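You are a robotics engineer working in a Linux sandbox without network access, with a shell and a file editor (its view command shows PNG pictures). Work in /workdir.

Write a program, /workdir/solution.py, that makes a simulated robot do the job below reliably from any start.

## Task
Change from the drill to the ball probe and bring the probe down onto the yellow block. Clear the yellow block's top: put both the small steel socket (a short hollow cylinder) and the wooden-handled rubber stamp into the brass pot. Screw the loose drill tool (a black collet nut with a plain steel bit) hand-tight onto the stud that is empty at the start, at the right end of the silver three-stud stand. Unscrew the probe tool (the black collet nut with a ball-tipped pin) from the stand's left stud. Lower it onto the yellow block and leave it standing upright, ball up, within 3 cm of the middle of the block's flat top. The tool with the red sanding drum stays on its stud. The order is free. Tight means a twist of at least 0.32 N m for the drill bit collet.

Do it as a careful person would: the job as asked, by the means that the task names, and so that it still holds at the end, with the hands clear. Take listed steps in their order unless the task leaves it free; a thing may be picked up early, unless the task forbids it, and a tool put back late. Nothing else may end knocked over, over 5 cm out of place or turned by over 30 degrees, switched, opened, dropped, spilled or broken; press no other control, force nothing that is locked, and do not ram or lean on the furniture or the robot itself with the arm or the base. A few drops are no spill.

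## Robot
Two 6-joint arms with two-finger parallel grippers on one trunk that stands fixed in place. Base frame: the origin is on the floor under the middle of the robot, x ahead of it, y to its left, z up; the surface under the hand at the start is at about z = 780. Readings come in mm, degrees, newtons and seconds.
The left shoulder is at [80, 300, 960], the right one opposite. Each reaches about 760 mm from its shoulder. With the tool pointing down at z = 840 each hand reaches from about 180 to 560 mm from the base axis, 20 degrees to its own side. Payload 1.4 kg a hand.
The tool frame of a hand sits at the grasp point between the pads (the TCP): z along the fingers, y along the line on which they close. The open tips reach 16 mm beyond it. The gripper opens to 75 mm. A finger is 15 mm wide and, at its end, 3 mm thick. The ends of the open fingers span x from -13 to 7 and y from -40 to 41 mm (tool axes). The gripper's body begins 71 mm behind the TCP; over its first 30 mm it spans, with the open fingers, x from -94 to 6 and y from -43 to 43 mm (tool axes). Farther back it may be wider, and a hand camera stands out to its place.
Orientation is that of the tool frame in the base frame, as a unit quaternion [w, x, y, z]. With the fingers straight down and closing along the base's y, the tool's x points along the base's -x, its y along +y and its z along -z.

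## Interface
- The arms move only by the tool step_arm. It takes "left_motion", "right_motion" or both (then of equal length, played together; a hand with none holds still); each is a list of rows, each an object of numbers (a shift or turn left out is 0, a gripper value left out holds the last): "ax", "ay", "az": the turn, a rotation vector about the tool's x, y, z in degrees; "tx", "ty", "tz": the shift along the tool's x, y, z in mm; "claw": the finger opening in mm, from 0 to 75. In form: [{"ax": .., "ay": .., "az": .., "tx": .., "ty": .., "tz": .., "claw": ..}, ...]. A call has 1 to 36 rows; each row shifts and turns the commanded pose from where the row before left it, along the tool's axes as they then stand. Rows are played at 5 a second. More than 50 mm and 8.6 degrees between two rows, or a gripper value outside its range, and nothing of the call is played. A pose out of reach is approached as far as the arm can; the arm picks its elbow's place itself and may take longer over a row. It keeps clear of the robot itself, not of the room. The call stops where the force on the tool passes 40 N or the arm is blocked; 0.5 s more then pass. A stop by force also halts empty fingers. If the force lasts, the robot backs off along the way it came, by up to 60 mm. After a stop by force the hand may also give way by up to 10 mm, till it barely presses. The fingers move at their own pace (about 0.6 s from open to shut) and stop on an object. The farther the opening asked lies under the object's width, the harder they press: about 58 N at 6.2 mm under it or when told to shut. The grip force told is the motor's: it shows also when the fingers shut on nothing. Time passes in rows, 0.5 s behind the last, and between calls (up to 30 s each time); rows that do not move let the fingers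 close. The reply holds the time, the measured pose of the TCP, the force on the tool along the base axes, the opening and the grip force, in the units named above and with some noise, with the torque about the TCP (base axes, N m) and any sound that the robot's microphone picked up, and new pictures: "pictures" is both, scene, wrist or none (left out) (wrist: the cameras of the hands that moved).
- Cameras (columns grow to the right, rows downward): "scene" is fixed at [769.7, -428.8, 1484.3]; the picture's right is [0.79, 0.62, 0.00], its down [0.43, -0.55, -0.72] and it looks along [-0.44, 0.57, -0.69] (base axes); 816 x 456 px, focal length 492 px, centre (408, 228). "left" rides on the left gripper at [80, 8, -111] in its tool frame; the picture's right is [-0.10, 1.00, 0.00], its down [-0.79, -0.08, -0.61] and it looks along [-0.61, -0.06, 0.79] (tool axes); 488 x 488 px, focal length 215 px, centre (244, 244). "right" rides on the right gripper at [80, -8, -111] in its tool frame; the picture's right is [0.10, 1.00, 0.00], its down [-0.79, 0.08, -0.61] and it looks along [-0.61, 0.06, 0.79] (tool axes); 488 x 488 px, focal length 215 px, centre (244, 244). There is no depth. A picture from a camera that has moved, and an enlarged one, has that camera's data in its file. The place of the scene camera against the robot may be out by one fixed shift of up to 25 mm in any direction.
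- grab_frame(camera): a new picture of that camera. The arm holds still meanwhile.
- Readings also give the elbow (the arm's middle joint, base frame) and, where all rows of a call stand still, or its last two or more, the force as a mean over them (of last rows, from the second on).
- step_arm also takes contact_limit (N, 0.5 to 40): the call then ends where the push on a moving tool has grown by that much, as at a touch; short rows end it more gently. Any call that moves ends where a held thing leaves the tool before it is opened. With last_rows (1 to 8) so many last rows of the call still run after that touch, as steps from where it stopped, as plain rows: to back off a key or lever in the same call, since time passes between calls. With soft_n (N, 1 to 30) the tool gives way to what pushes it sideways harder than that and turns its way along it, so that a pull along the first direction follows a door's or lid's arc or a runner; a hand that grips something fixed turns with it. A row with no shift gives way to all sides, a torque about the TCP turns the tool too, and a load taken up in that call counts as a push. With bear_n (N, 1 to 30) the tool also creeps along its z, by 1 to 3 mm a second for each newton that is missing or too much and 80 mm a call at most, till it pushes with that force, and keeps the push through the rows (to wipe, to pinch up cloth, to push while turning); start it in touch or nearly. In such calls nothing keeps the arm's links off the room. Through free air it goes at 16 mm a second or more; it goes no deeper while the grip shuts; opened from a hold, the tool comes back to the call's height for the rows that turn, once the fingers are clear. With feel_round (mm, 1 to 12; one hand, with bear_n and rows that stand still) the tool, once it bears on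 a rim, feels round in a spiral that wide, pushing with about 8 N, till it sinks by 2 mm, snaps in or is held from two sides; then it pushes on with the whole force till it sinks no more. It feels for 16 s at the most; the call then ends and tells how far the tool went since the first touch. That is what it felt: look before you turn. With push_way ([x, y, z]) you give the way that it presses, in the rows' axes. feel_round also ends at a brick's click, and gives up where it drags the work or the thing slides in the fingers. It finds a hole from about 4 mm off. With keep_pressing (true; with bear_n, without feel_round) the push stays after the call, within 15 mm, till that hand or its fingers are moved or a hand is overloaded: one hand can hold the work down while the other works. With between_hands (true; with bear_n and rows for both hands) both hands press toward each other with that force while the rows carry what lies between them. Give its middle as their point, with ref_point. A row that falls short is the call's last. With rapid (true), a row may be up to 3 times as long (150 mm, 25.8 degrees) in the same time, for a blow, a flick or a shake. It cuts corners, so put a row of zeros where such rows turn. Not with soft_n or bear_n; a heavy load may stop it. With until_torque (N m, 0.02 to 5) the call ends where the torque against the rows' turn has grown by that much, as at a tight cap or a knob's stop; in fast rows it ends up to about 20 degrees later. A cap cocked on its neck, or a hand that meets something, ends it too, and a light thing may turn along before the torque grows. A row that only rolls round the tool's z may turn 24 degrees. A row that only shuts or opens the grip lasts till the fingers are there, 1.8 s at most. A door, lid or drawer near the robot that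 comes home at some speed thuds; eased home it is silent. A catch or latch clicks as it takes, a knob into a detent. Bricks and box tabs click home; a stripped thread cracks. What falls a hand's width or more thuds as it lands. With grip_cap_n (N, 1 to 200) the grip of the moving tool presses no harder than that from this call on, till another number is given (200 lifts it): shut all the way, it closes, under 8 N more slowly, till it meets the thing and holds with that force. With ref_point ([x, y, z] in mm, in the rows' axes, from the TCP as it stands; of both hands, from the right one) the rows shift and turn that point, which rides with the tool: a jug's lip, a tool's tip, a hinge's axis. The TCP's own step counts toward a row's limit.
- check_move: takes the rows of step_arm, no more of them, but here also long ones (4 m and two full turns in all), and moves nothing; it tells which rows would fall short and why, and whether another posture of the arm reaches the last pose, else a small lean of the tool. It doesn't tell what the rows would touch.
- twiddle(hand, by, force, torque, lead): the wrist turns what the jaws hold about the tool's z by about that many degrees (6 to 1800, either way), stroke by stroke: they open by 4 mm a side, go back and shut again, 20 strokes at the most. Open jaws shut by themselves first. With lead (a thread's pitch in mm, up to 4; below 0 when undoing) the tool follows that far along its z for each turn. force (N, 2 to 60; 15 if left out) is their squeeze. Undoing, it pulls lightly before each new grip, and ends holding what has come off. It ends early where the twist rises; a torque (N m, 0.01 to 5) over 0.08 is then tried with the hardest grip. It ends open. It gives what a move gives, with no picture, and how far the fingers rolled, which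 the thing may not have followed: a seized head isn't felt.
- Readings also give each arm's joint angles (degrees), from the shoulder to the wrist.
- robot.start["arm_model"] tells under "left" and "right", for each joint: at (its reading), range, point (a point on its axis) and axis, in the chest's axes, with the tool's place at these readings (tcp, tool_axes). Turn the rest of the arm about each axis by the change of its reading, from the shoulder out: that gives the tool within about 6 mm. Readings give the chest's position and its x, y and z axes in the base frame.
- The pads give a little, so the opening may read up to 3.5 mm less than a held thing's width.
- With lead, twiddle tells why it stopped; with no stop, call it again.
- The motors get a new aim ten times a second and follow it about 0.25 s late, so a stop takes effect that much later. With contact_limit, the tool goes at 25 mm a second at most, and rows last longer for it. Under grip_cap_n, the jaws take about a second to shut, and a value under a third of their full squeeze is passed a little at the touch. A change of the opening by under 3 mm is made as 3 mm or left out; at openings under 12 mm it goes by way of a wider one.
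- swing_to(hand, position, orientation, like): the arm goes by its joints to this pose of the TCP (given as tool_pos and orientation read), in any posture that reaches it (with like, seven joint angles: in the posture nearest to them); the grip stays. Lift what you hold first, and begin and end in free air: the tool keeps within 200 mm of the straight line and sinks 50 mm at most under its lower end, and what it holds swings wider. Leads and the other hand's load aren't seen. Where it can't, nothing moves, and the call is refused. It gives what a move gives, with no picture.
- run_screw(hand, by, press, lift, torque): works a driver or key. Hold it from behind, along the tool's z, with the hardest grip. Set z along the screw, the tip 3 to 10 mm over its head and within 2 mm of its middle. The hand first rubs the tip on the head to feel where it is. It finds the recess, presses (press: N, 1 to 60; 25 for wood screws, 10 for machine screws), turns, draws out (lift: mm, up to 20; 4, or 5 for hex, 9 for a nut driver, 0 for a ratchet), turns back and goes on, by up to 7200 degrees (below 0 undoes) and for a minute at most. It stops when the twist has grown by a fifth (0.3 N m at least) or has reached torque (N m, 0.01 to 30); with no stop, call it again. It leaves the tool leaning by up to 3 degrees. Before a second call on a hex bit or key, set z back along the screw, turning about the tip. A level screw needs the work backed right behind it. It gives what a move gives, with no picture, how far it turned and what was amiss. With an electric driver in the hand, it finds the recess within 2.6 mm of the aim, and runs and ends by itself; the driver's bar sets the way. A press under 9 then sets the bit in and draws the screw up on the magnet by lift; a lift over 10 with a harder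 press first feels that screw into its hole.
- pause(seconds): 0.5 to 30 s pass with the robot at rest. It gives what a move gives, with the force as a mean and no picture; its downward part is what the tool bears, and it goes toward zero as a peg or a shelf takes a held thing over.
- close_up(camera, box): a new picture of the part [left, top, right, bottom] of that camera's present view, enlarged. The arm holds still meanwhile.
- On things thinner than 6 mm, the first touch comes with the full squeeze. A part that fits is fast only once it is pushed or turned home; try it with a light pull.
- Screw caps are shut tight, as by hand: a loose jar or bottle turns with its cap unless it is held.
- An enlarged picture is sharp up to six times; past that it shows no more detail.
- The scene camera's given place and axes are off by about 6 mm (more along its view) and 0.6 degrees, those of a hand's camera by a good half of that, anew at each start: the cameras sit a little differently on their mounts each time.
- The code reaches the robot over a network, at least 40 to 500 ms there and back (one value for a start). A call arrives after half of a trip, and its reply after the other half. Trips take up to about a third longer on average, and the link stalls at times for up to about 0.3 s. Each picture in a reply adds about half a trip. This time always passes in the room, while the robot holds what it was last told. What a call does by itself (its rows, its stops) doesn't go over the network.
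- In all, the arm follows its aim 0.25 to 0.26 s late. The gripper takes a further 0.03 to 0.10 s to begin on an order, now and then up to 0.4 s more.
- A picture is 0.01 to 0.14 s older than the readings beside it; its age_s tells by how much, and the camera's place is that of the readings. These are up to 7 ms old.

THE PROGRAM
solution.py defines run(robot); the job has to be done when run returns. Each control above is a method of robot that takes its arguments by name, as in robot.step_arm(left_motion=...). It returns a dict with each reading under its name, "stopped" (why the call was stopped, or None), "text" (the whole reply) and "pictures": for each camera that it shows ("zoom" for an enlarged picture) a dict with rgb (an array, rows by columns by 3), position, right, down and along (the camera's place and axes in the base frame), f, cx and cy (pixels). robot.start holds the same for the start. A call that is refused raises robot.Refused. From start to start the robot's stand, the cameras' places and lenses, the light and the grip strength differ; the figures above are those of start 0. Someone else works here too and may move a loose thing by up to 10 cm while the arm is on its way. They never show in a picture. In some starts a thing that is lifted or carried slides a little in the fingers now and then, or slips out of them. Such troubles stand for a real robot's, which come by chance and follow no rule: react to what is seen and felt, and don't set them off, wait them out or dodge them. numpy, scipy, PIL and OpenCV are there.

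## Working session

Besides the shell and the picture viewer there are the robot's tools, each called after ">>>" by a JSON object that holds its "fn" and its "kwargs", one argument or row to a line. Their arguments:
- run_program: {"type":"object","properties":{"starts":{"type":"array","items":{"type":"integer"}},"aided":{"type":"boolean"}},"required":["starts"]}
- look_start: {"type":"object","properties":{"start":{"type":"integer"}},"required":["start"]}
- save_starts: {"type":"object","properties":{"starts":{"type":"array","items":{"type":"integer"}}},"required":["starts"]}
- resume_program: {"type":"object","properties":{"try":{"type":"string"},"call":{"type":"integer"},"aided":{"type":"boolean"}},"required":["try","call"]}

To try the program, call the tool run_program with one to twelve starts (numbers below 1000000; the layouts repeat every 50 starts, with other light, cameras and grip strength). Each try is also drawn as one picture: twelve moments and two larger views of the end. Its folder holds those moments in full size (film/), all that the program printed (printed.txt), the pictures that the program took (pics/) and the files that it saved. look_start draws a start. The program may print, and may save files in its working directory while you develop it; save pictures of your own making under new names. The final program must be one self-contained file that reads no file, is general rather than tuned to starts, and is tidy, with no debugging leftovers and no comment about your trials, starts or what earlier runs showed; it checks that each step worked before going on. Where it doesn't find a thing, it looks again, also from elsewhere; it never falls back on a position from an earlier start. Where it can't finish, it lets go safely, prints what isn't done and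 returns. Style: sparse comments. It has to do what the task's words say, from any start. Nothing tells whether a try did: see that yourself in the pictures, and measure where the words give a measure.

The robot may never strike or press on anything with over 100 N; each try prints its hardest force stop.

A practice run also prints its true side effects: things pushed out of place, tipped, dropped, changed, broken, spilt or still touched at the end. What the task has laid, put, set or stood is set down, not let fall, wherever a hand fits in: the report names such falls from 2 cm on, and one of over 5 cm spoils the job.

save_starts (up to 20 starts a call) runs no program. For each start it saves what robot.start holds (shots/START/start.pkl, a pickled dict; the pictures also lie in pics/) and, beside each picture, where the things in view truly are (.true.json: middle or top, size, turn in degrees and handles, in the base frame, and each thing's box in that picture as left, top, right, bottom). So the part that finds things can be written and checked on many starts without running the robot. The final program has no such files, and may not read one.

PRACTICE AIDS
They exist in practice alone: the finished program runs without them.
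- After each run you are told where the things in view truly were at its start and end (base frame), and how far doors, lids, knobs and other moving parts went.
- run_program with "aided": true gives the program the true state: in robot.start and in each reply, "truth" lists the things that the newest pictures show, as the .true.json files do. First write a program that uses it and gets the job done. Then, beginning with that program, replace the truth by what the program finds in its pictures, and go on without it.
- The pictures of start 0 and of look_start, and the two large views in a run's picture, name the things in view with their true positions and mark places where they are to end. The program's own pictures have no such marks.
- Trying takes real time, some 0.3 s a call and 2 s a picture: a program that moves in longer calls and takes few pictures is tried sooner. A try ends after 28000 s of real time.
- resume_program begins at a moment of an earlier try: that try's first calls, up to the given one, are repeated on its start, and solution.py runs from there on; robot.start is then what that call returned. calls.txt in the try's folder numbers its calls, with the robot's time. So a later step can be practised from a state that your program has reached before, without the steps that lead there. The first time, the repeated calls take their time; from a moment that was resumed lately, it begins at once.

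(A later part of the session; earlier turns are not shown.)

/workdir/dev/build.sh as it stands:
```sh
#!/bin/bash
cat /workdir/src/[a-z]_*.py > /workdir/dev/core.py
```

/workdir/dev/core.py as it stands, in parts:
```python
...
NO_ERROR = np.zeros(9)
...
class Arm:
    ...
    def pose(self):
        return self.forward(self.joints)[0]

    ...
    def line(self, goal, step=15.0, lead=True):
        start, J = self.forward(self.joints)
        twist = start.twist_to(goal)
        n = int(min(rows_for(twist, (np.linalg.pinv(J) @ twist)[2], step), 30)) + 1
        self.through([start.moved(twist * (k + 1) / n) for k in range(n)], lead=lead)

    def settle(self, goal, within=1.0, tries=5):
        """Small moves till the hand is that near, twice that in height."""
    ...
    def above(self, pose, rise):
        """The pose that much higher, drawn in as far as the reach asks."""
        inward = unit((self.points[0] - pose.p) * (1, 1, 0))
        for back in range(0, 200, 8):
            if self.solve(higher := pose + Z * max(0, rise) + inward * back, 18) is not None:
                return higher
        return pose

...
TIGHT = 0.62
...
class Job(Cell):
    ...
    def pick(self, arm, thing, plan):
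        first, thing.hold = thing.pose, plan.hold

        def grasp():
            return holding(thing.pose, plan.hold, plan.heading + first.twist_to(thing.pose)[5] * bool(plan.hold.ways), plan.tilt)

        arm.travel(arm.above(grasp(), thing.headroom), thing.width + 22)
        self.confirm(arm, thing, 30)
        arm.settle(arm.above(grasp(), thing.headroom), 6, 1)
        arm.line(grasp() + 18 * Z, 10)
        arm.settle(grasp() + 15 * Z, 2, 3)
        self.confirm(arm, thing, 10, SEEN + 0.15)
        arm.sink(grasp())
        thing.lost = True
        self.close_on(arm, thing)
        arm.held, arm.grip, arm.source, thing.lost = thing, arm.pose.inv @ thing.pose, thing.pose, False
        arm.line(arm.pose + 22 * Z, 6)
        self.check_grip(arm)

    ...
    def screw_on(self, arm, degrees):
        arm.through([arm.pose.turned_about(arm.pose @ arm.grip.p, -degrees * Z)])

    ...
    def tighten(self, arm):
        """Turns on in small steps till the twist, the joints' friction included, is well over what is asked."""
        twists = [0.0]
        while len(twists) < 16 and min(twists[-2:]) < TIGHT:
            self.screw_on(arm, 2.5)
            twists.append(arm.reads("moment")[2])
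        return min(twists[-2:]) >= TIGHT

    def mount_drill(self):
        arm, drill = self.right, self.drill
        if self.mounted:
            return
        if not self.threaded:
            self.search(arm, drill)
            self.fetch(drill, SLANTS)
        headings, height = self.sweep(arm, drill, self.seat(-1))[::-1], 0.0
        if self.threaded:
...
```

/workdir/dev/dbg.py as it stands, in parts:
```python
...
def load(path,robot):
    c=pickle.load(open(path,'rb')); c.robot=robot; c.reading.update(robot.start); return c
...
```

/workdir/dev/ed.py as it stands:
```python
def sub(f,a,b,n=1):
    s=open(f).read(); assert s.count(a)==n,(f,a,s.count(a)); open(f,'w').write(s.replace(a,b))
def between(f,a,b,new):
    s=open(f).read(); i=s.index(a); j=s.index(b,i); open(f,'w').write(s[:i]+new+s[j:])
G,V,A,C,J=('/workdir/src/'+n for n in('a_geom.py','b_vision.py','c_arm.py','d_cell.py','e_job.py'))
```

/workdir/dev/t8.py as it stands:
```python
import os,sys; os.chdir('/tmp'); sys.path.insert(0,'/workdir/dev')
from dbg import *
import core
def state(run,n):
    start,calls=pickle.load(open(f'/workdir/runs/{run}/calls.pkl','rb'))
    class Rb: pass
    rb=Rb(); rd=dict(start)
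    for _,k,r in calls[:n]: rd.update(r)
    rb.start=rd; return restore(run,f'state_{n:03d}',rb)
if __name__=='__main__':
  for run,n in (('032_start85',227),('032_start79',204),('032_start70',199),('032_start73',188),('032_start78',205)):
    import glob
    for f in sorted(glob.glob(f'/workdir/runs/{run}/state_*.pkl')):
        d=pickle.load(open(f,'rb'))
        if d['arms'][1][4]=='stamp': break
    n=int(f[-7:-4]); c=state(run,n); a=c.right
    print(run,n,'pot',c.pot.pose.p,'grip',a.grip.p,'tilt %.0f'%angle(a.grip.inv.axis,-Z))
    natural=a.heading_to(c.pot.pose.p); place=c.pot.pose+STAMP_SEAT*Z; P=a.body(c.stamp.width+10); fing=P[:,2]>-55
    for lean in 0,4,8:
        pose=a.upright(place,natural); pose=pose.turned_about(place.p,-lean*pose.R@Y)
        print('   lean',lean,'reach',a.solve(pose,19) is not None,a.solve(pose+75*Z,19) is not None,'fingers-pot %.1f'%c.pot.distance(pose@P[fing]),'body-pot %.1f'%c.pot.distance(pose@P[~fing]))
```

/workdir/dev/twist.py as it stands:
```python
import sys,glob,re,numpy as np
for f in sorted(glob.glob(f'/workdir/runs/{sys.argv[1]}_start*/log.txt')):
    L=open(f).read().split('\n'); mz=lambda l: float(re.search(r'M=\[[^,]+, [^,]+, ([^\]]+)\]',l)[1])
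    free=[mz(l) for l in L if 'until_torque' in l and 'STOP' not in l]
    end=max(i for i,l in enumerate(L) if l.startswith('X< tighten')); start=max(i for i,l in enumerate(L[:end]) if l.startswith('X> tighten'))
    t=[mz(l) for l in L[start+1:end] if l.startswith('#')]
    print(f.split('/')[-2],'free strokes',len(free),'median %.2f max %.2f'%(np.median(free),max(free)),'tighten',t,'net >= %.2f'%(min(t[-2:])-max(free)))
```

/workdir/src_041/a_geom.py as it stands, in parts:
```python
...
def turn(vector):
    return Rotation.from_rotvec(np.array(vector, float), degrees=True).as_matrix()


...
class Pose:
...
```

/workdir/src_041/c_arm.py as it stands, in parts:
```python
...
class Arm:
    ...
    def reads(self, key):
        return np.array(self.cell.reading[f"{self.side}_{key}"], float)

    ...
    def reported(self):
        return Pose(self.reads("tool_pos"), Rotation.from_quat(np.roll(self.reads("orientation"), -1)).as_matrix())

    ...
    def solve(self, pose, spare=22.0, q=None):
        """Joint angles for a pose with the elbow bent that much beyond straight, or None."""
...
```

```bash
cd /workdir/dev; cat > t11.py <<'E'
from t8 import *
import glob
run,lo,hi,side=sys.argv[1],int(sys.argv[2]),int(sys.argv[3]),sys.argv[4]
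start,calls=pickle.load(open(f'/workdir/runs/{run}/calls.pkl','rb'))
c=state(run,int(sorted(glob.glob(f'/workdir/runs/{run}/state_*'))[0][-7:-4])); a=getattr(c,side); a.error=NO_ERROR
c.reading.update(start); cmd=a.reported
for n,(name,k,r) in enumerate(calls[:hi],1):
    c.reading.update(r); q=a.joints if n>=lo else None
    for row in k.get(side+'_motion',[]):
        cmd=cmd@Pose([row.get(x,0) for x in('tx','ty','tz')],turn([row.get(x,0) for x in('ax','ay','az')]))
    if n>=lo and (side+'_motion' in k or name=='pause'):
        qc=a.solve(cmd,-12,q)
        print(n,len(k.get(side+'_motion',[])),'p',a.reported.p,'cmd-p',cmd.p-a.reported.p,'q',q,'cmd-q',qc-q if qc is not None else None,a.reads('contact_force'))
E
python t11.py 041_start181 190 206 left; echo;  python t11.py 041_start171 190 200 left
```

```text
196 20 p [686.6  89.4 925.6] cmd-p [ -2.   -2.7 -11.4] q [19.4 62.5 34.1 33.1 92.4 -2.9] cmd-q [ 0.3  0.3  1.4 -1.  -0.1 -0.2] [-1.3  0.7  1.6]
198 2 p [673.2  83.2 905.4] cmd-p [ 1.3 -3.  23.8] q [20.5 60.4 41.5 30.2 93.2 -3.3] cmd-q [ 0.2 -2.1 -0.  -0.2  0.1 -0.2] [-3.4  1.5 -3.2]
199 3 p [677.1  82.  930.5] cmd-p [-3.5 -1.5  3.6] q [20.5 62.6 31.9 36.9 93.2 -3.3] cmd-q [ 0.3 -1.9  3.1 -1.3  0.1 -0.2] [1.3 0.  1. ]
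200 8 p [684.4  80.6 924.9] cmd-p [-1.6 -0.3  9.6] q [20.3 56.3 48.9 20.2 92.8 -3.8] cmd-q [ 0.  -2.   2.3 -1.6 -0.2 -0.3] [ 5.6 -1.9  0.5]
202 4 p [684.4  81.4 905.1] cmd-p [-0.8  1.5  4.3] q [20.1 55.1 57.  11.6 92.3 -3.9] cmd-q [-0.1 -0.8  0.8 -0.2 -0.2 -0.3] [11.7 -4.5 -0.2]
203 1 p [684.2  82.7 902.8] cmd-p [-0.9  1.9 -7. ] q [20.  55.5 56.1 12.7 92.1 -4.1] cmd-q [-0.1  0.2  0.9 -0.7  0.1 -0.2] [-0.3 -1.   0.9]
204 1 p [684.8  83.3 897.7] cmd-p [ -3.    2.1 -11.6] q [20.  56.1 56.  12.5 92.4 -4. ] cmd-q [-0.1  0.2  1.7 -1.   0.   0. ] [ 4.3 -1.9  2.2]
206 3 p [686.2  83.5 884.4] cmd-p [-3.1  1.2 -6.2] q [20.  58.3 54.1 13.6 92.5 -4.1] cmd-q [-0.  -0.1  1.2 -0.3 -0.   0.1] [-12.2   4.6   0. ]

192 19 p [685.7  78.4 950.5] cmd-p [-0.5  0.3 -5.2] q [20.5 64.1 26.2 38.  93.8 -0.7] cmd-q [ 0.1  0.1  0.8 -0.4  0.2 -0.3] [-2.9  2.2 -0.8]
194 6 p [668.2  76.2 929.4] cmd-p [ 2.1 -1.4 13.5] q [21.5 58.  41.4 31.4 94.7 -0.7] cmd-q [ 0.2 -0.4 -1.5  0.6  0.6 -0.3] [ 4.3 -1.2 -0.2]
195 2 p [680.   71.  923.6] cmd-p [ 1.  -1.2 -5.2] q [21.5 60.4 39.4 28.9 94.8 -0.7] cmd-q [ 0.3  0.7 -0.2 -0.4  0.8 -0.3] [-3.6  2.   0.1]
196 1 p [678.9  71.5 911.6] cmd-p [ 1.1 -1.9 11.5] q [21.6 60.3 42.1 26.7 94.9 -0.7] cmd-q [ 0.4 -0.7 -0.7  0.2  0.8 -0.3] [12.5 -5.2 -0.1]
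197 1 p [678.   71.2 911.8] cmd-p [ 1.6 -2.1 16.9] q [21.7 60.2 42.1 27.  95.1 -0.7] cmd-q [ 0.3 -0.8 -1.3  0.6  0.7 -0.3] [14.8 -5.1  0.1]
198 1 p [677.7  71.6 915.3] cmd-p [ 1.9 -3.  18. ] q [21.6 59.9 42.  27.3 95.1 -0.7] cmd-q [ 0.3 -0.7 -1.7  0.8  0.5 -0.3] [-8.4  3.1 -2.8]
200 4 p [676.6  70.8 908.7] cmd-p [ 1.9 -1.5 13.6] q [21.8 59.5 44.2 25.4 95.2 -0.7] cmd-q [ 0.1 -1.3  0.5 -0.8  0.1 -0.3] [ 5.6 -2.4 -0.2]
```

```bash
cd /workdir/dev; cat > /tmp/e.py <<'E'
import sys; sys.path.insert(0,'/workdir/dev')
from ed import *
sub(J,'''        arm.settle(arm.above(grasp(), thing.headroom), 6, 1)
''','''        across = grasp().R @ Y
        arm.line(arm.pose + across * (across @ (grasp().p - arm.pose.p)))
''')
between(J,'        twists = [0.0]','    def mount_drill','''        before = 0.0
        for _ in range(15):
            self.screw_on(arm, 2.5)
            twist = arm.reads("moment")[2]
            if min(twist, before) >= TIGHT or twist >= 1.4 * TIGHT:
                return True
            before = twist
        return False

''')
E
python /tmp/e.py; sh build.sh; awk 'length>130' core.py; python -c "import core"; grep -n "tighten" twist.py dbg.py | head -3
```

```text
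twist.py:5:    end=max(i for i,l in enumerate(L) if l.startswith('X< tighten')); start=max(i for i,l in enumerate(L[:end]) if l.startswith('X> tighten'))
twist.py:7:    print(f.split('/')[-2],'free strokes',len(free),'median %.2f max %.2f'%(np.median(free),max(free)),'tighten',t,'net >= %.2f'%(min(t[-2:])-max(free)))
dbg.py:87:        if name in ('comes_off','tighten','offset_on_stud','check_grip','feel'): log('X<',name,np.array(r,float) if r is not None else None)
```

>>> {"fn": "run_program", "kwargs": {
  "starts": [115,117,118,119,120,122,123,201,206,211,216,221]
}}

```text
start 115: the program ran to its end; ended at 656 s after 349 calls; force stops 0; side effects: none; picture: runs/042_start115/film.png
truly, at the start (base frame, mm): socket middle [580.0, 144.0, 852.0], turned -90.0 degrees; brass oil pot middle [600.0, -120.0, 820.0], turned -90.0 degrees; rubber stamp middle [580.0, 78.0, 872.0], turned -90.0 degrees; right collet stud middle [400.0, -5.0, 809.0], turned -90.0 degrees; left collet stud middle [400.0, 165.0, 809.0], turned -90.0 degrees; ball probe collet middle [400.0, 165.0, 853.0], turned -90.0 degrees; yellow block top top [580.0, 110.0, 835.0], turned 0.0 degrees; sanding block middle [380.0, 480.0, 795.0], turned -80.0 degrees; sanding drum collet middle [400.0, 80.0, 853.0], turned -90.0 degrees; drill bit collet middle [490.0, -110.0, 817.0], turned -90.0 degrees; small yellow block middle [578.0, 110.0, 813.0], turned 0.0 degrees; sponge middle [380.0, 630.0, 796.0]; index card middle [510.0, 640.0, 781.0], turned -95.0 degrees; molded cover middle [680.0, 570.0, 797.0], turned -86.0 degrees; scrap tin middle [800.0, 350.0, 818.0], turned -90.0 degrees
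truly, at the end (base frame, mm): socket middle [611.0, -115.0, 798.0], turned -111.0 degrees; brass oil pot middle [608.0, -118.0, 820.0], turned -91.0 degrees; rubber stamp middle [609.0, -119.0, 851.0], turned -107.0 degrees; right collet stud middle [400.0, -5.0, 809.0], turned -90.0 degrees; left collet stud middle [400.0, 165.0, 809.0], turned -90.0 degrees; ball probe collet middle [580.0, 108.0, 873.0], turned -79.0 degrees; yellow block top top [580.0, 110.0, 835.0], turned 0.0 degrees; sanding block middle [380.0, 480.0, 795.0], turned -80.0 degrees; sanding drum collet middle [400.0, 80.0, 853.0], turned -90.0 degrees; sponge middle [380.0, 630.0, 796.0]; drill bit collet middle [400.0, -5.0, 853.0], turned -16.0 degrees; index card middle [510.0, 640.0, 781.0], turned -95.0 degrees; small yellow block middle [578.0, 110.0, 813.0], turned 0.0 degrees

start 117: the program ran to its end; ended at 660 s after 387 calls; force stops 0; side effects: none; picture: runs/042_start117/film.png
truly, at the start (base frame, mm): socket middle [630.0, 94.0, 852.0], turned -90.0 degrees; brass oil pot middle [650.0, -170.0, 820.0], turned -90.0 degrees; rubber stamp middle [630.0, 28.0, 872.0], turned -90.0 degrees; right collet stud middle [450.0, -55.0, 809.0], turned -90.0 degrees; left collet stud middle [450.0, 115.0, 809.0], turned -90.0 degrees; ball probe collet middle [450.0, 115.0, 853.0], turned -90.0 degrees; yellow block top top [630.0, 60.0, 835.0], turned 0.0 degrees; sanding block middle [430.0, 430.0, 795.0], turned -80.0 degrees; drill bit collet middle [540.0, -160.0, 817.0], turned -90.0 degrees; sanding drum collet middle [450.0, 30.0, 853.0], turned -90.0 degrees; sponge middle [430.0, 580.0, 796.0]; small yellow block middle [628.0, 60.0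, 813.0], turned 0.0 degrees; index card middle [560.0, 590.0, 781.0], turned -95.0 degrees; molded cover middle [730.0, 520.0, 797.0], turned -86.0 degrees
truly, at the end (base frame, mm): socket middle [662.0, -165.0, 798.0], turned -98.0 degrees; brass oil pot middle [655.0, -170.0, 820.0], turned -89.0 degrees; rubber stamp middle [654.0, -171.0, 851.0], turned -107.0 degrees; right collet stud middle [450.0, -55.0, 809.0], turned -90.0 degrees; left collet stud middle [450.0, 115.0, 809.0], turned -90.0 degrees; ball probe collet middle [643.0, 59.0, 873.0], turned -93.0 degrees; yellow block top top [630.0, 60.0, 835.0], turned 0.0 degrees; drill bit collet middle [450.0, -55.0, 853.0], turned -14.0 degrees; sanding drum collet middle [450.0, 30.0, 853.0], turned -90.0 degrees

start 118: the program ran to its end; ended at 670 s after 417 calls; force stops 0; side effects: none; picture: runs/042_start118/film.png
truly, at the start (base frame, mm): socket middle [630.0, 194.0, 852.0], turned -90.0 degrees; brass oil pot middle [650.0, -70.0, 820.0], turned -90.0 degrees; rubber stamp middle [630.0, 128.0, 872.0], turned -90.0 degrees; right collet stud middle [450.0, 45.0, 809.0], turned -90.0 degrees; left collet stud middle [450.0, 215.0, 809.0], turned -90.0 degrees; ball probe collet middle [450.0, 215.0, 853.0], turned -90.0 degrees; yellow block top top [630.0, 160.0, 835.0], turned 0.0 degrees; sanding drum collet middle [450.0, 130.0, 853.0], turned -90.0 degrees; sanding block middle [430.0, 530.0, 795.0], turned -80.0 degrees; small yellow block middle [628.0, 160.0, 813.0], turned 0.0 degrees; drill bit collet middle [540.0, -60.0, 817.0], turned -90.0 degrees; sponge middle [430.0, 680.0, 796.0]; index card middle [560.0, 690.0, 781.0], turned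 -95.0 degrees
truly, at the end (base frame, mm): socket middle [669.0, -66.0, 798.0], turned -141.0 degrees; brass oil pot middle [653.0, -73.0, 820.0], turned -88.0 degrees; rubber stamp middle [639.0, -76.0, 844.0], turned -136.0 degrees; right collet stud middle [450.0, 45.0, 809.0], turned -90.0 degrees; left collet stud middle [450.0, 215.0, 809.0], turned -90.0 degrees; ball probe collet middle [636.0, 158.0, 873.0], turned -95.0 degrees; yellow block top top [630.0, 160.0, 835.0], turned 0.0 degrees; sanding block middle [430.0, 530.0, 795.0], turned -80.0 degrees; sanding drum collet middle [450.0, 130.0, 853.0], turned -90.0 degrees; drill bit collet middle [450.0, 45.0, 853.0], turned -15.0 degrees; sponge middle [430.0, 680.0, 796.0]; small yellow block middle [628.0, 160.0, 813.0], turned 0.0 degrees

start 119: the program ran to its end; ended at 638 s after 369 calls; force stops 0; side effects: none; picture: runs/042_start119/film.png
truly, at the start (base frame, mm): socket middle [630.0, 144.0, 852.0], turned -90.0 degrees; brass oil pot middle [650.0, -120.0, 820.0], turned -90.0 degrees; rubber stamp middle [630.0, 78.0, 872.0], turned -90.0 degrees; right collet stud middle [450.0, -5.0, 809.0], turned -90.0 degrees; left collet stud middle [450.0, 165.0, 809.0], turned -90.0 degrees; ball probe collet middle [450.0, 165.0, 853.0], turned -90.0 degrees; yellow block top top [630.0, 110.0, 835.0], turned 0.0 degrees; sanding block middle [430.0, 480.0, 795.0], turned -80.0 degrees; sanding drum collet middle [450.0, 80.0, 853.0], turned -90.0 degrees; drill bit collet middle [540.0, -110.0, 817.0], turned -90.0 degrees; small yellow block middle [628.0, 110.0, 813.0], turned 0.0 degrees; sponge middle [430.0, 630.0, 796.0]; index card middle [560.0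, 640.0, 781.0], turned -95.0 degrees; molded cover middle [730.0, 570.0, 797.0], turned -86.0 degrees
truly, at the end (base frame, mm): socket middle [675.0, -114.0, 798.0], turned -123.0 degrees; brass oil pot middle [656.0, -119.0, 820.0], turned -89.0 degrees; rubber stamp middle [643.0, -122.0, 844.0], turned -103.0 degrees; right collet stud middle [450.0, -5.0, 809.0], turned -90.0 degrees; left collet stud middle [450.0, 165.0, 809.0], turned -90.0 degrees; ball probe collet middle [638.0, 108.0, 873.0], turned -93.0 degrees; yellow block top top [630.0, 110.0, 835.0], turned 0.0 degrees; sanding block middle [430.0, 480.0, 795.0], turned -80.0 degrees; sanding drum collet middle [450.0, 80.0, 853.0], turned -90.0 degrees; sponge middle [430.0, 630.0, 796.0]; drill bit collet middle [450.0, -5.0, 853.0], turned -15.0 degrees; index card middle [560.0, 640.0, 781.0], turned -95.0 degrees; small yellow block middle [628.0, 110.0, 813.0], turned 0.0 degrees

start 120: the program ran to its end; ended at 1002 s after 526 calls; force stops 0; side effects: none; picture: runs/042_start120/film.png
truly, at the start (base frame, mm): socket middle [580.0, 144.0, 852.0], turned -90.0 degrees; brass oil pot middle [600.0, -120.0, 820.0], turned -90.0 degrees; rubber stamp middle [580.0, 78.0, 872.0], turned -90.0 degrees; right collet stud middle [400.0, -5.0, 809.0], turned -90.0 degrees; left collet stud middle [400.0, 165.0, 809.0], turned -90.0 degrees; ball probe collet middle [400.0, 165.0, 853.0], turned -90.0 degrees; yellow block top top [580.0, 110.0, 835.0], turned 0.0 degrees; sanding block middle [380.0, 480.0, 795.0], turned -80.0 degrees; sanding drum collet middle [400.0, 80.0, 853.0], turned -90.0 degrees; drill bit collet middle [490.0, -110.0, 817.0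], turned -90.0 degrees; small yellow block middle [578.0, 110.0, 813.0], turned 0.0 degrees; sponge middle [380.0, 630.0, 796.0]; index card middle [510.0, 640.0, 781.0], turned -95.0 degrees; molded cover middle [680.0, 570.0, 797.0], turned -86.0 degrees; scrap tin middle [800.0, 350.0, 818.0], turned -90.0 degrees
truly, at the end (base frame, mm): socket middle [631.0, -110.0, 835.0], turned -125.0 degrees; brass oil pot middle [607.0, -118.0, 820.0], turned -89.0 degrees; rubber stamp middle [606.0, -118.0, 843.0], turned -107.0 degrees; right collet stud middle [400.0, -5.0, 809.0], turned -90.0 degrees; left collet stud middle [400.0, 165.0, 809.0], turned -90.0 degrees; ball probe collet middle [584.0, 110.0, 873.0], turned -87.0 degrees; yellow block top top [580.0, 110.0, 835.0], turned 0.0 degrees; sanding block middle [380.0, 480.0, 795.0], turned -80.0 degrees; sanding drum collet middle [400.0, 80.0, 853.0], turned -90.0 degrees; sponge middle [380.0, 630.0, 796.0]; drill bit collet middle [400.0, -5.0, 853.0], turned -10.0 degrees; index card middle [510.0, 640.0, 781.0], turned -95.0 degrees; small yellow block middle [578.0, 110.0, 813.0], turned 0.0 degrees

start 122: the program ran to its end; ended at 575 s after 344 calls; force stops 0; side effects: none; picture: runs/042_start122/film.png
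truly, at the start (base frame, mm): socket middle [630.0, 94.0, 852.0], turned -90.0 degrees; brass oil pot middle [650.0, -170.0, 820.0], turned -90.0 degrees; rubber stamp middle [630.0, 28.0, 872.0], turned -90.0 degrees; right collet stud middle [450.0, -55.0, 809.0], turned -90.0 degrees; left collet stud middle [450.0, 115.0, 809.0], turned -90.0 degrees; ball probe collet middle [450.0, 115.0, 853.0], turned -90.0 degrees; yellow block top top [630.0, 60.0, 835.0], turned 0.0 degrees; sanding block middle [430.0, 430.0, 795.0], turned -80.0 degrees; drill bit collet middle [540.0, -160.0, 817.0], turned -90.0 degrees; sanding drum collet middle [450.0, 30.0, 853.0], turned -90.0 degrees; sponge middle [430.0, 580.0, 796.0]; small yellow block middle [628.0, 60.0, 813.0], turned 0.0 degrees; index card middle [560.0, 590.0, 781.0], turned -95.0 degrees; molded cover middle [730.0, 520.0, 797.0], turned -86.0 degrees
truly, at the end (base frame, mm): socket middle [670.0, -166.0, 798.0], turned -109.0 degrees; brass oil pot middle [659.0, -170.0, 820.0], turned -89.0 degrees; rubber stamp middle [648.0, -170.0, 849.0], turned -106.0 degrees; right collet stud middle [450.0, -55.0, 809.0], turned -90.0 degrees; left collet stud middle [450.0, 115.0, 809.0], turned -90.0 degrees; ball probe collet middle [633.0, 57.0, 873.0], turned -90.0 degrees; yellow block top top [630.0, 60.0, 835.0], turned 0.0 degrees; sanding block middle [430.0, 430.0, 795.0], turned -80.0 degrees; drill bit collet middle [450.0, -55.0, 853.0], turned -8.0 degrees; sanding drum collet middle [450.0, 30.0, 853.0], turned -90.0 degrees

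start 123: the program ran to its end; ended at 656 s after 370 calls; force stops 0; side effects: none; picture: runs/042_start123/film.png
truly, at the start (base frame, mm): socket middle [630.0, 194.0, 852.0], turned -90.0 degrees; brass oil pot middle [650.0, -70.0, 820.0], turned -90.0 degrees; rubber stamp middle [630.0, 128.0, 872.0], turned -90.0 degrees; right collet stud middle [450.0, 45.0, 809.0], turned -90.0 degrees; left collet stud middle [450.0, 215.0, 809.0], turned -90.0 degrees; ball probe collet middle [450.0, 215.0, 853.0], turned -90.0 degrees; yellow block top top [630.0, 160.0, 835.0], turned 0.0 degrees; sanding drum collet middle [450.0, 130.0, 853.0], turned -90.0 degrees; sanding block middle [430.0, 530.0, 795.0], turned -80.0 degrees; small yellow block middle [628.0, 160.0, 813.0], turned 0.0 degrees; drill bit collet middle [540.0, -60.0, 817.0], turned -90.0 degrees; sponge middle [430.0, 680.0, 796.0]; index card middle [560.0, 690.0, 781.0], turned -95.0 degrees
truly, at the end (base frame, mm): socket middle [681.0, -59.0, 798.0], turned -136.0 degrees; brass oil pot middle [659.0, -69.0, 820.0], turned -88.0 degrees; rubber stamp middle [647.0, -75.0, 842.0], turned -103.0 degrees; right collet stud middle [450.0, 45.0, 809.0], turned -90.0 degrees; left collet stud middle [450.0, 215.0, 809.0], turned -90.0 degrees; ball probe collet middle [634.0, 158.0, 873.0], turned -75.0 degrees; yellow block top top [630.0, 160.0, 835.0], turned 0.0 degrees; sanding block middle [430.0, 530.0, 795.0], turned -80.0 degrees; sanding drum collet middle [450.0, 130.0, 853.0], turned -90.0 degrees; sponge middle [430.0, 680.0, 796.0]; drill bit collet middle [450.0, 45.0, 853.0], turned -16.0 degrees; small yellow block middle [628.0, 160.0,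 813.0], turned 0.0 degrees

start 201: the program ran to its end; ended at 672 s after 429 calls; force stops 0; side effects: none; picture: runs/042_start201/film.png
truly, at the start (base frame, mm): socket middle [680.0, 144.0, 852.0], turned -90.0 degrees; brass oil pot middle [700.0, -120.0, 820.0], turned -90.0 degrees; rubber stamp middle [680.0, 78.0, 872.0], turned -90.0 degrees; right collet stud middle [500.0, -5.0, 809.0], turned -90.0 degrees; left collet stud middle [500.0, 165.0, 809.0], turned -90.0 degrees; ball probe collet middle [500.0, 165.0, 853.0], turned -90.0 degrees; yellow block top top [680.0, 110.0, 835.0], turned 0.0 degrees; sanding block middle [480.0, 480.0, 795.0], turned -80.0 degrees; sanding drum collet middle [500.0, 80.0, 853.0], turned -90.0 degrees; drill bit collet middle [590.0, -110.0, 817.0], turned -90.0 degrees; small yellow block middle [678.0, 110.0, 813.0], turned 0.0 degrees; sponge middle [480.0, 630.0, 796.0]; index card middle [610.0, 640.0, 781.0], turned -95.0 degrees
truly, at the end (base frame, mm): socket middle [708.0, -134.0, 792.0], turned -51.0 degrees; brass oil pot middle [708.0, -121.0, 820.0], turned -90.0 degrees; rubber stamp middle [708.0, -121.0, 845.0], turned -133.0 degrees; right collet stud middle [500.0, -5.0, 809.0], turned -90.0 degrees; left collet stud middle [500.0, 165.0, 809.0], turned -90.0 degrees; ball probe collet middle [683.0, 107.0, 873.0], turned -45.0 degrees; yellow block top top [680.0, 110.0, 835.0], turned 0.0 degrees; sanding block middle [480.0, 480.0, 795.0], turned -80.0 degrees; sanding drum collet middle [500.0, 80.0, 853.0], turned -90.0 degrees; drill bit collet middle [500.0, -5.0, 853.0], turned -5.0 degrees

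start 206: the program ran to its end; ended at 789 s after 404 calls; force stops 0; side effects: none; picture: runs/042_start206/film.png
truly, at the start (base frame, mm): socket middle [680.0, 144.0, 852.0], turned -90.0 degrees; brass oil pot middle [700.0, -120.0, 820.0], turned -90.0 degrees; rubber stamp middle [680.0, 78.0, 872.0], turned -90.0 degrees; right collet stud middle [500.0, -5.0, 809.0], turned -90.0 degrees; left collet stud middle [500.0, 165.0, 809.0], turned -90.0 degrees; ball probe collet middle [500.0, 165.0, 853.0], turned -90.0 degrees; yellow block top top [680.0, 110.0, 835.0], turned 0.0 degrees; sanding block middle [480.0, 480.0, 795.0], turned -80.0 degrees; sanding drum collet middle [500.0, 80.0, 853.0], turned -90.0 degrees; drill bit collet middle [590.0, -110.0, 817.0], turned -90.0 degrees; small yellow block middle [678.0, 110.0, 813.0], turned 0.0 degrees; sponge middle [480.0, 630.0, 796.0]; index card middle [610.0, 640.0, 781.0], turned -95.0 degrees
truly, at the end (base frame, mm): socket middle [725.0, -115.0, 798.0], turned -122.0 degrees; brass oil pot middle [708.0, -119.0, 820.0], turned -88.0 degrees; rubber stamp middle [695.0, -124.0, 844.0], turned -136.0 degrees; right collet stud middle [500.0, -5.0, 809.0], turned -90.0 degrees; left collet stud middle [500.0, 165.0, 809.0], turned -90.0 degrees; ball probe collet middle [685.0, 109.0, 873.0], turned -90.0 degrees; yellow block top top [680.0, 110.0, 835.0], turned 0.0 degrees; sanding drum collet middle [500.0, 80.0, 853.0], turned -90.0 degrees; drill bit collet middle [500.0, -5.0, 853.0], turned -12.0 degrees

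start 211: the program ran to its end; ended at 853 s after 485 calls; force stops 0; side effects: none; picture: runs/042_start211/film.png
truly, at the start (base frame, mm): socket middle [680.0, 144.0, 852.0], turned -90.0 degrees; brass oil pot middle [700.0, -120.0, 820.0], turned -90.0 degrees; rubber stamp middle [680.0, 78.0, 872.0], turned -90.0 degrees; right collet stud middle [500.0, -5.0, 809.0], turned -90.0 degrees; left collet stud middle [500.0, 165.0, 809.0], turned -90.0 degrees; ball probe collet middle [500.0, 165.0, 853.0], turned -90.0 degrees; yellow block top top [680.0, 110.0, 835.0], turned 0.0 degrees; sanding block middle [480.0, 480.0, 795.0], turned -80.0 degrees; sanding drum collet middle [500.0, 80.0, 853.0], turned -90.0 degrees; drill bit collet middle [590.0, -110.0, 817.0], turned -90.0 degrees; small yellow block middle [678.0, 110.0, 813.0], turned 0.0 degrees; sponge middle [480.0, 630.0, 796.0]; index card middle [610.0, 640.0, 781.0], turned -95.0 degrees
truly, at the end (base frame, mm): socket middle [731.0, -122.0, 835.0], turned -95.0 degrees; brass oil pot middle [704.0, -119.0, 820.0], turned -89.0 degrees; rubber stamp middle [704.0, -119.0, 844.0], turned -133.0 degrees; right collet stud middle [500.0, -5.0, 809.0], turned -90.0 degrees; left collet stud middle [500.0, 165.0, 809.0], turned -90.0 degrees; ball probe collet middle [686.0, 104.0, 872.0], turned -99.0 degrees; yellow block top top [680.0, 110.0, 835.0], turned 0.0 degrees; sanding block middle [480.0, 480.0, 795.0], turned -80.0 degrees; sanding drum collet middle [500.0, 80.0, 853.0], turned -90.0 degrees; sponge middle [480.0, 630.0, 796.0]; drill bit collet middle [500.0, -5.0, 853.0], turned -10.0 degrees

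start 216: the program ran to its end; ended at 768 s after 441 calls; force stops 0; side effects: none; picture: runs/042_start216/film.png
truly, at the start (base frame, mm): socket middle [680.0, 144.0, 852.0], turned -90.0 degrees; brass oil pot middle [700.0, -120.0, 820.0], turned -90.0 degrees; rubber stamp middle [680.0, 78.0, 872.0], turned -90.0 degrees; right collet stud middle [500.0, -5.0, 809.0], turned -90.0 degrees; left collet stud middle [500.0, 165.0, 809.0], turned -90.0 degrees; ball probe collet middle [500.0, 165.0, 853.0], turned -90.0 degrees; yellow block top top [680.0, 110.0, 835.0], turned 0.0 degrees; sanding block middle [480.0, 480.0, 795.0], turned -80.0 degrees; sanding drum collet middle [500.0, 80.0, 853.0], turned -90.0 degrees; drill bit collet middle [590.0, -110.0, 817.0], turned -90.0 degrees; small yellow block middle [678.0, 110.0, 813.0], turned 0.0 degrees; sponge middle [480.0, 630.0, 796.0]; index card middle [610.0, 640.0, 781.0], turned -95.0 degrees
truly, at the end (base frame, mm): socket middle [725.0, -114.0, 798.0], turned -101.0 degrees; brass oil pot middle [702.0, -122.0, 820.0], turned -88.0 degrees; rubber stamp middle [689.0, -125.0, 842.0], turned -138.0 degrees; right collet stud middle [500.0, -5.0, 809.0], turned -90.0 degrees; left collet stud middle [500.0, 165.0, 809.0], turned -90.0 degrees; ball probe collet middle [686.0, 111.0, 873.0], turned -93.0 degrees; yellow block top top [680.0, 110.0, 835.0], turned 0.0 degrees; sanding block middle [480.0, 480.0, 795.0], turned -80.0 degrees; sanding drum collet middle [500.0, 80.0, 853.0], turned -90.0 degrees; sponge middle [480.0, 630.0, 796.0]; drill bit collet middle [500.0, -5.0, 853.0], turned -12.0 degrees

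start 221: the program ran to its end; ended at 778 s after 436 calls; force stops 0; side effects: none; picture: runs/042_start221/film.png
truly, at the start (base frame, mm): socket middle [680.0, 144.0, 852.0], turned -90.0 degrees; brass oil pot middle [700.0, -120.0, 820.0], turned -90.0 degrees; rubber stamp middle [680.0, 78.0, 872.0], turned -90.0 degrees; right collet stud middle [500.0, -5.0, 809.0], turned -90.0 degrees; left collet stud middle [500.0, 165.0, 809.0], turned -90.0 degrees; ball probe collet middle [500.0, 165.0, 853.0], turned -90.0 degrees; yellow block top top [680.0, 110.0, 835.0], turned 0.0 degrees; sanding block middle [480.0, 480.0, 795.0], turned -80.0 degrees; sanding drum collet middle [500.0, 80.0, 853.0], turned -90.0 degrees; drill bit collet middle [590.0, -110.0, 817.0], turned -90.0 degrees; small yellow block middle [678.0, 110.0, 813.0], turned 0.0 degrees; sponge middle [480.0, 630.0, 796.0]; index card middle [610.0, 640.0, 781.0], turned -95.0 degrees
truly, at the end (base frame, mm): socket middle [730.0, -113.0, 798.0], turned -84.0 degrees; brass oil pot middle [707.0, -119.0, 820.0], turned -89.0 degrees; rubber stamp middle [694.0, -121.0, 841.0], turned -131.0 degrees; right collet stud middle [500.0, -5.0, 809.0], turned -90.0 degrees; left collet stud middle [500.0, 165.0, 809.0], turned -90.0 degrees; ball probe collet middle [690.0, 108.0, 873.0], turned -135.0 degrees; yellow block top top [680.0, 110.0, 835.0], turned 0.0 degrees; sanding block middle [480.0, 480.0, 795.0], turned -80.0 degrees; sponge middle [480.0, 630.0, 796.0]; sanding drum collet middle [500.0, 80.0, 853.0], turned -90.0 degrees; drill bit collet middle [500.0, -5.0, 853.0], turned -7.0 degrees
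```

```bash
cd /workdir; ls; ls runs | tail -20; grep -E "^X!|^X~|BUG" runs/042_start*/log.txt | grep -vE "carry:|pass_over:" | cut -c1-250; wc -l dev/core.py src/*.py
```

```text
dev
pics
runs
shots
solution.py
src
src_020
src_024
src_026
src_027
src_033
src_038
src_041
start0
summ.py
041_start113
041_start114
041_start161
041_start166
041_start171
041_start176
041_start181
041_start185
042_start115
042_start117
042_start118
042_start119
042_start120
042_start122
042_start123
042_start201
042_start206
042_start211
042_start216
042_start221
runs/042_start115/log.txt:X~ expect 14.7 of 22.0 settle put_in_pot
runs/042_start118/log.txt:X~ expect 7.8 of 14.0 sink pick
runs/042_start119/log.txt:X! pick: the socket was not where it had been
runs/042_start119/log.txt:X! put_in_pot: the socket was not where it had been
runs/042_start120/log.txt:X! pick: the socket was not where it had been
runs/042_start120/log.txt:X! put_in_pot: the socket was not where it had been
runs/042_start120/log.txt:X! pick: the socket was not where it had been
runs/042_start120/log.txt:X! put_in_pot: the socket was not where it had been
runs/042_start120/log.txt:X! pick: the socket was not where it had been
runs/042_start120/log.txt:X! put_in_pot: the socket was not where it had been
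runs/042_start120/log.txt:X! pick: the socket was not where it had been
runs/042_start120/log.txt:X! put_in_pot: the socket was not where it had been
runs/042_start120/log.txt:X! pick: the socket was not where it had been
runs/042_start120/log.txt:X! put_in_pot: the socket was not where it had been
runs/042_start120/log.txt:X! pick: the socket was not where it had been
runs/042_start120/log.txt:X! put_in_pot: the socket was not where it had been
runs/042_start120/log.txt:X! pick: the socket was not where it had been
runs/042_start120/log.txt:X! put_in_pot: the socket was not where it had been
runs/042_start120/log.txt:X! pick: the socket was not where it had been
runs/042_start120/log.txt:X! put_in_pot: the socket was not where it had been
runs/042_start120/log.txt:X! pick: the socket was not where it had been
runs/042_start120/log.txt:X! put_in_pot: the socket was not where it had been
runs/042_start120/log.txt:X! pick: the socket was not where it had been
runs/042_start120/log.txt:X! put_in_pot: the socket was not where it had been
runs/042_start122/log.txt:X~ expect 11.1 of 22.0 settle put_in_pot
runs/042_start201/log.txt:X! pick: the socket was not where it had been
runs/042_start201/log.txt:X! put_in_pot: the socket was not where it had been
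runs/042_start211/log.txt:X! pick: the socket was not where it had been
runs/042_start211/log.txt:X! put_in_pot: the socket was not where it had been
runs/042_start211/log.txt:X! put_in_pot: the socket is out of reach
runs/042_start211/log.txt:X! put_in_pot: the socket is out of reach
runs/042_start211/log.txt:X! put_in_pot: the socket is out of reach
runs/042_start211/log.txt:X! put_in_pot: the socket is out of reach
runs/042_start211/log.txt:X! put_in_pot: the socket is out of reach
runs/042_start211/log.txt:X~ expect 15.9 of 22.0 settle pick
runs/042_start216/log.txt:X! pick: the socket was not where it had been
runs/042_start216/log.txt:X! put_in_pot: the socket was not where it had been
  1721 dev/core.py
   328 src/a_geom.py
   215 src/b_vision.py
   311 src/c_arm.py
   248 src/d_cell.py
   619 src/e_job.py
  3442 total
```

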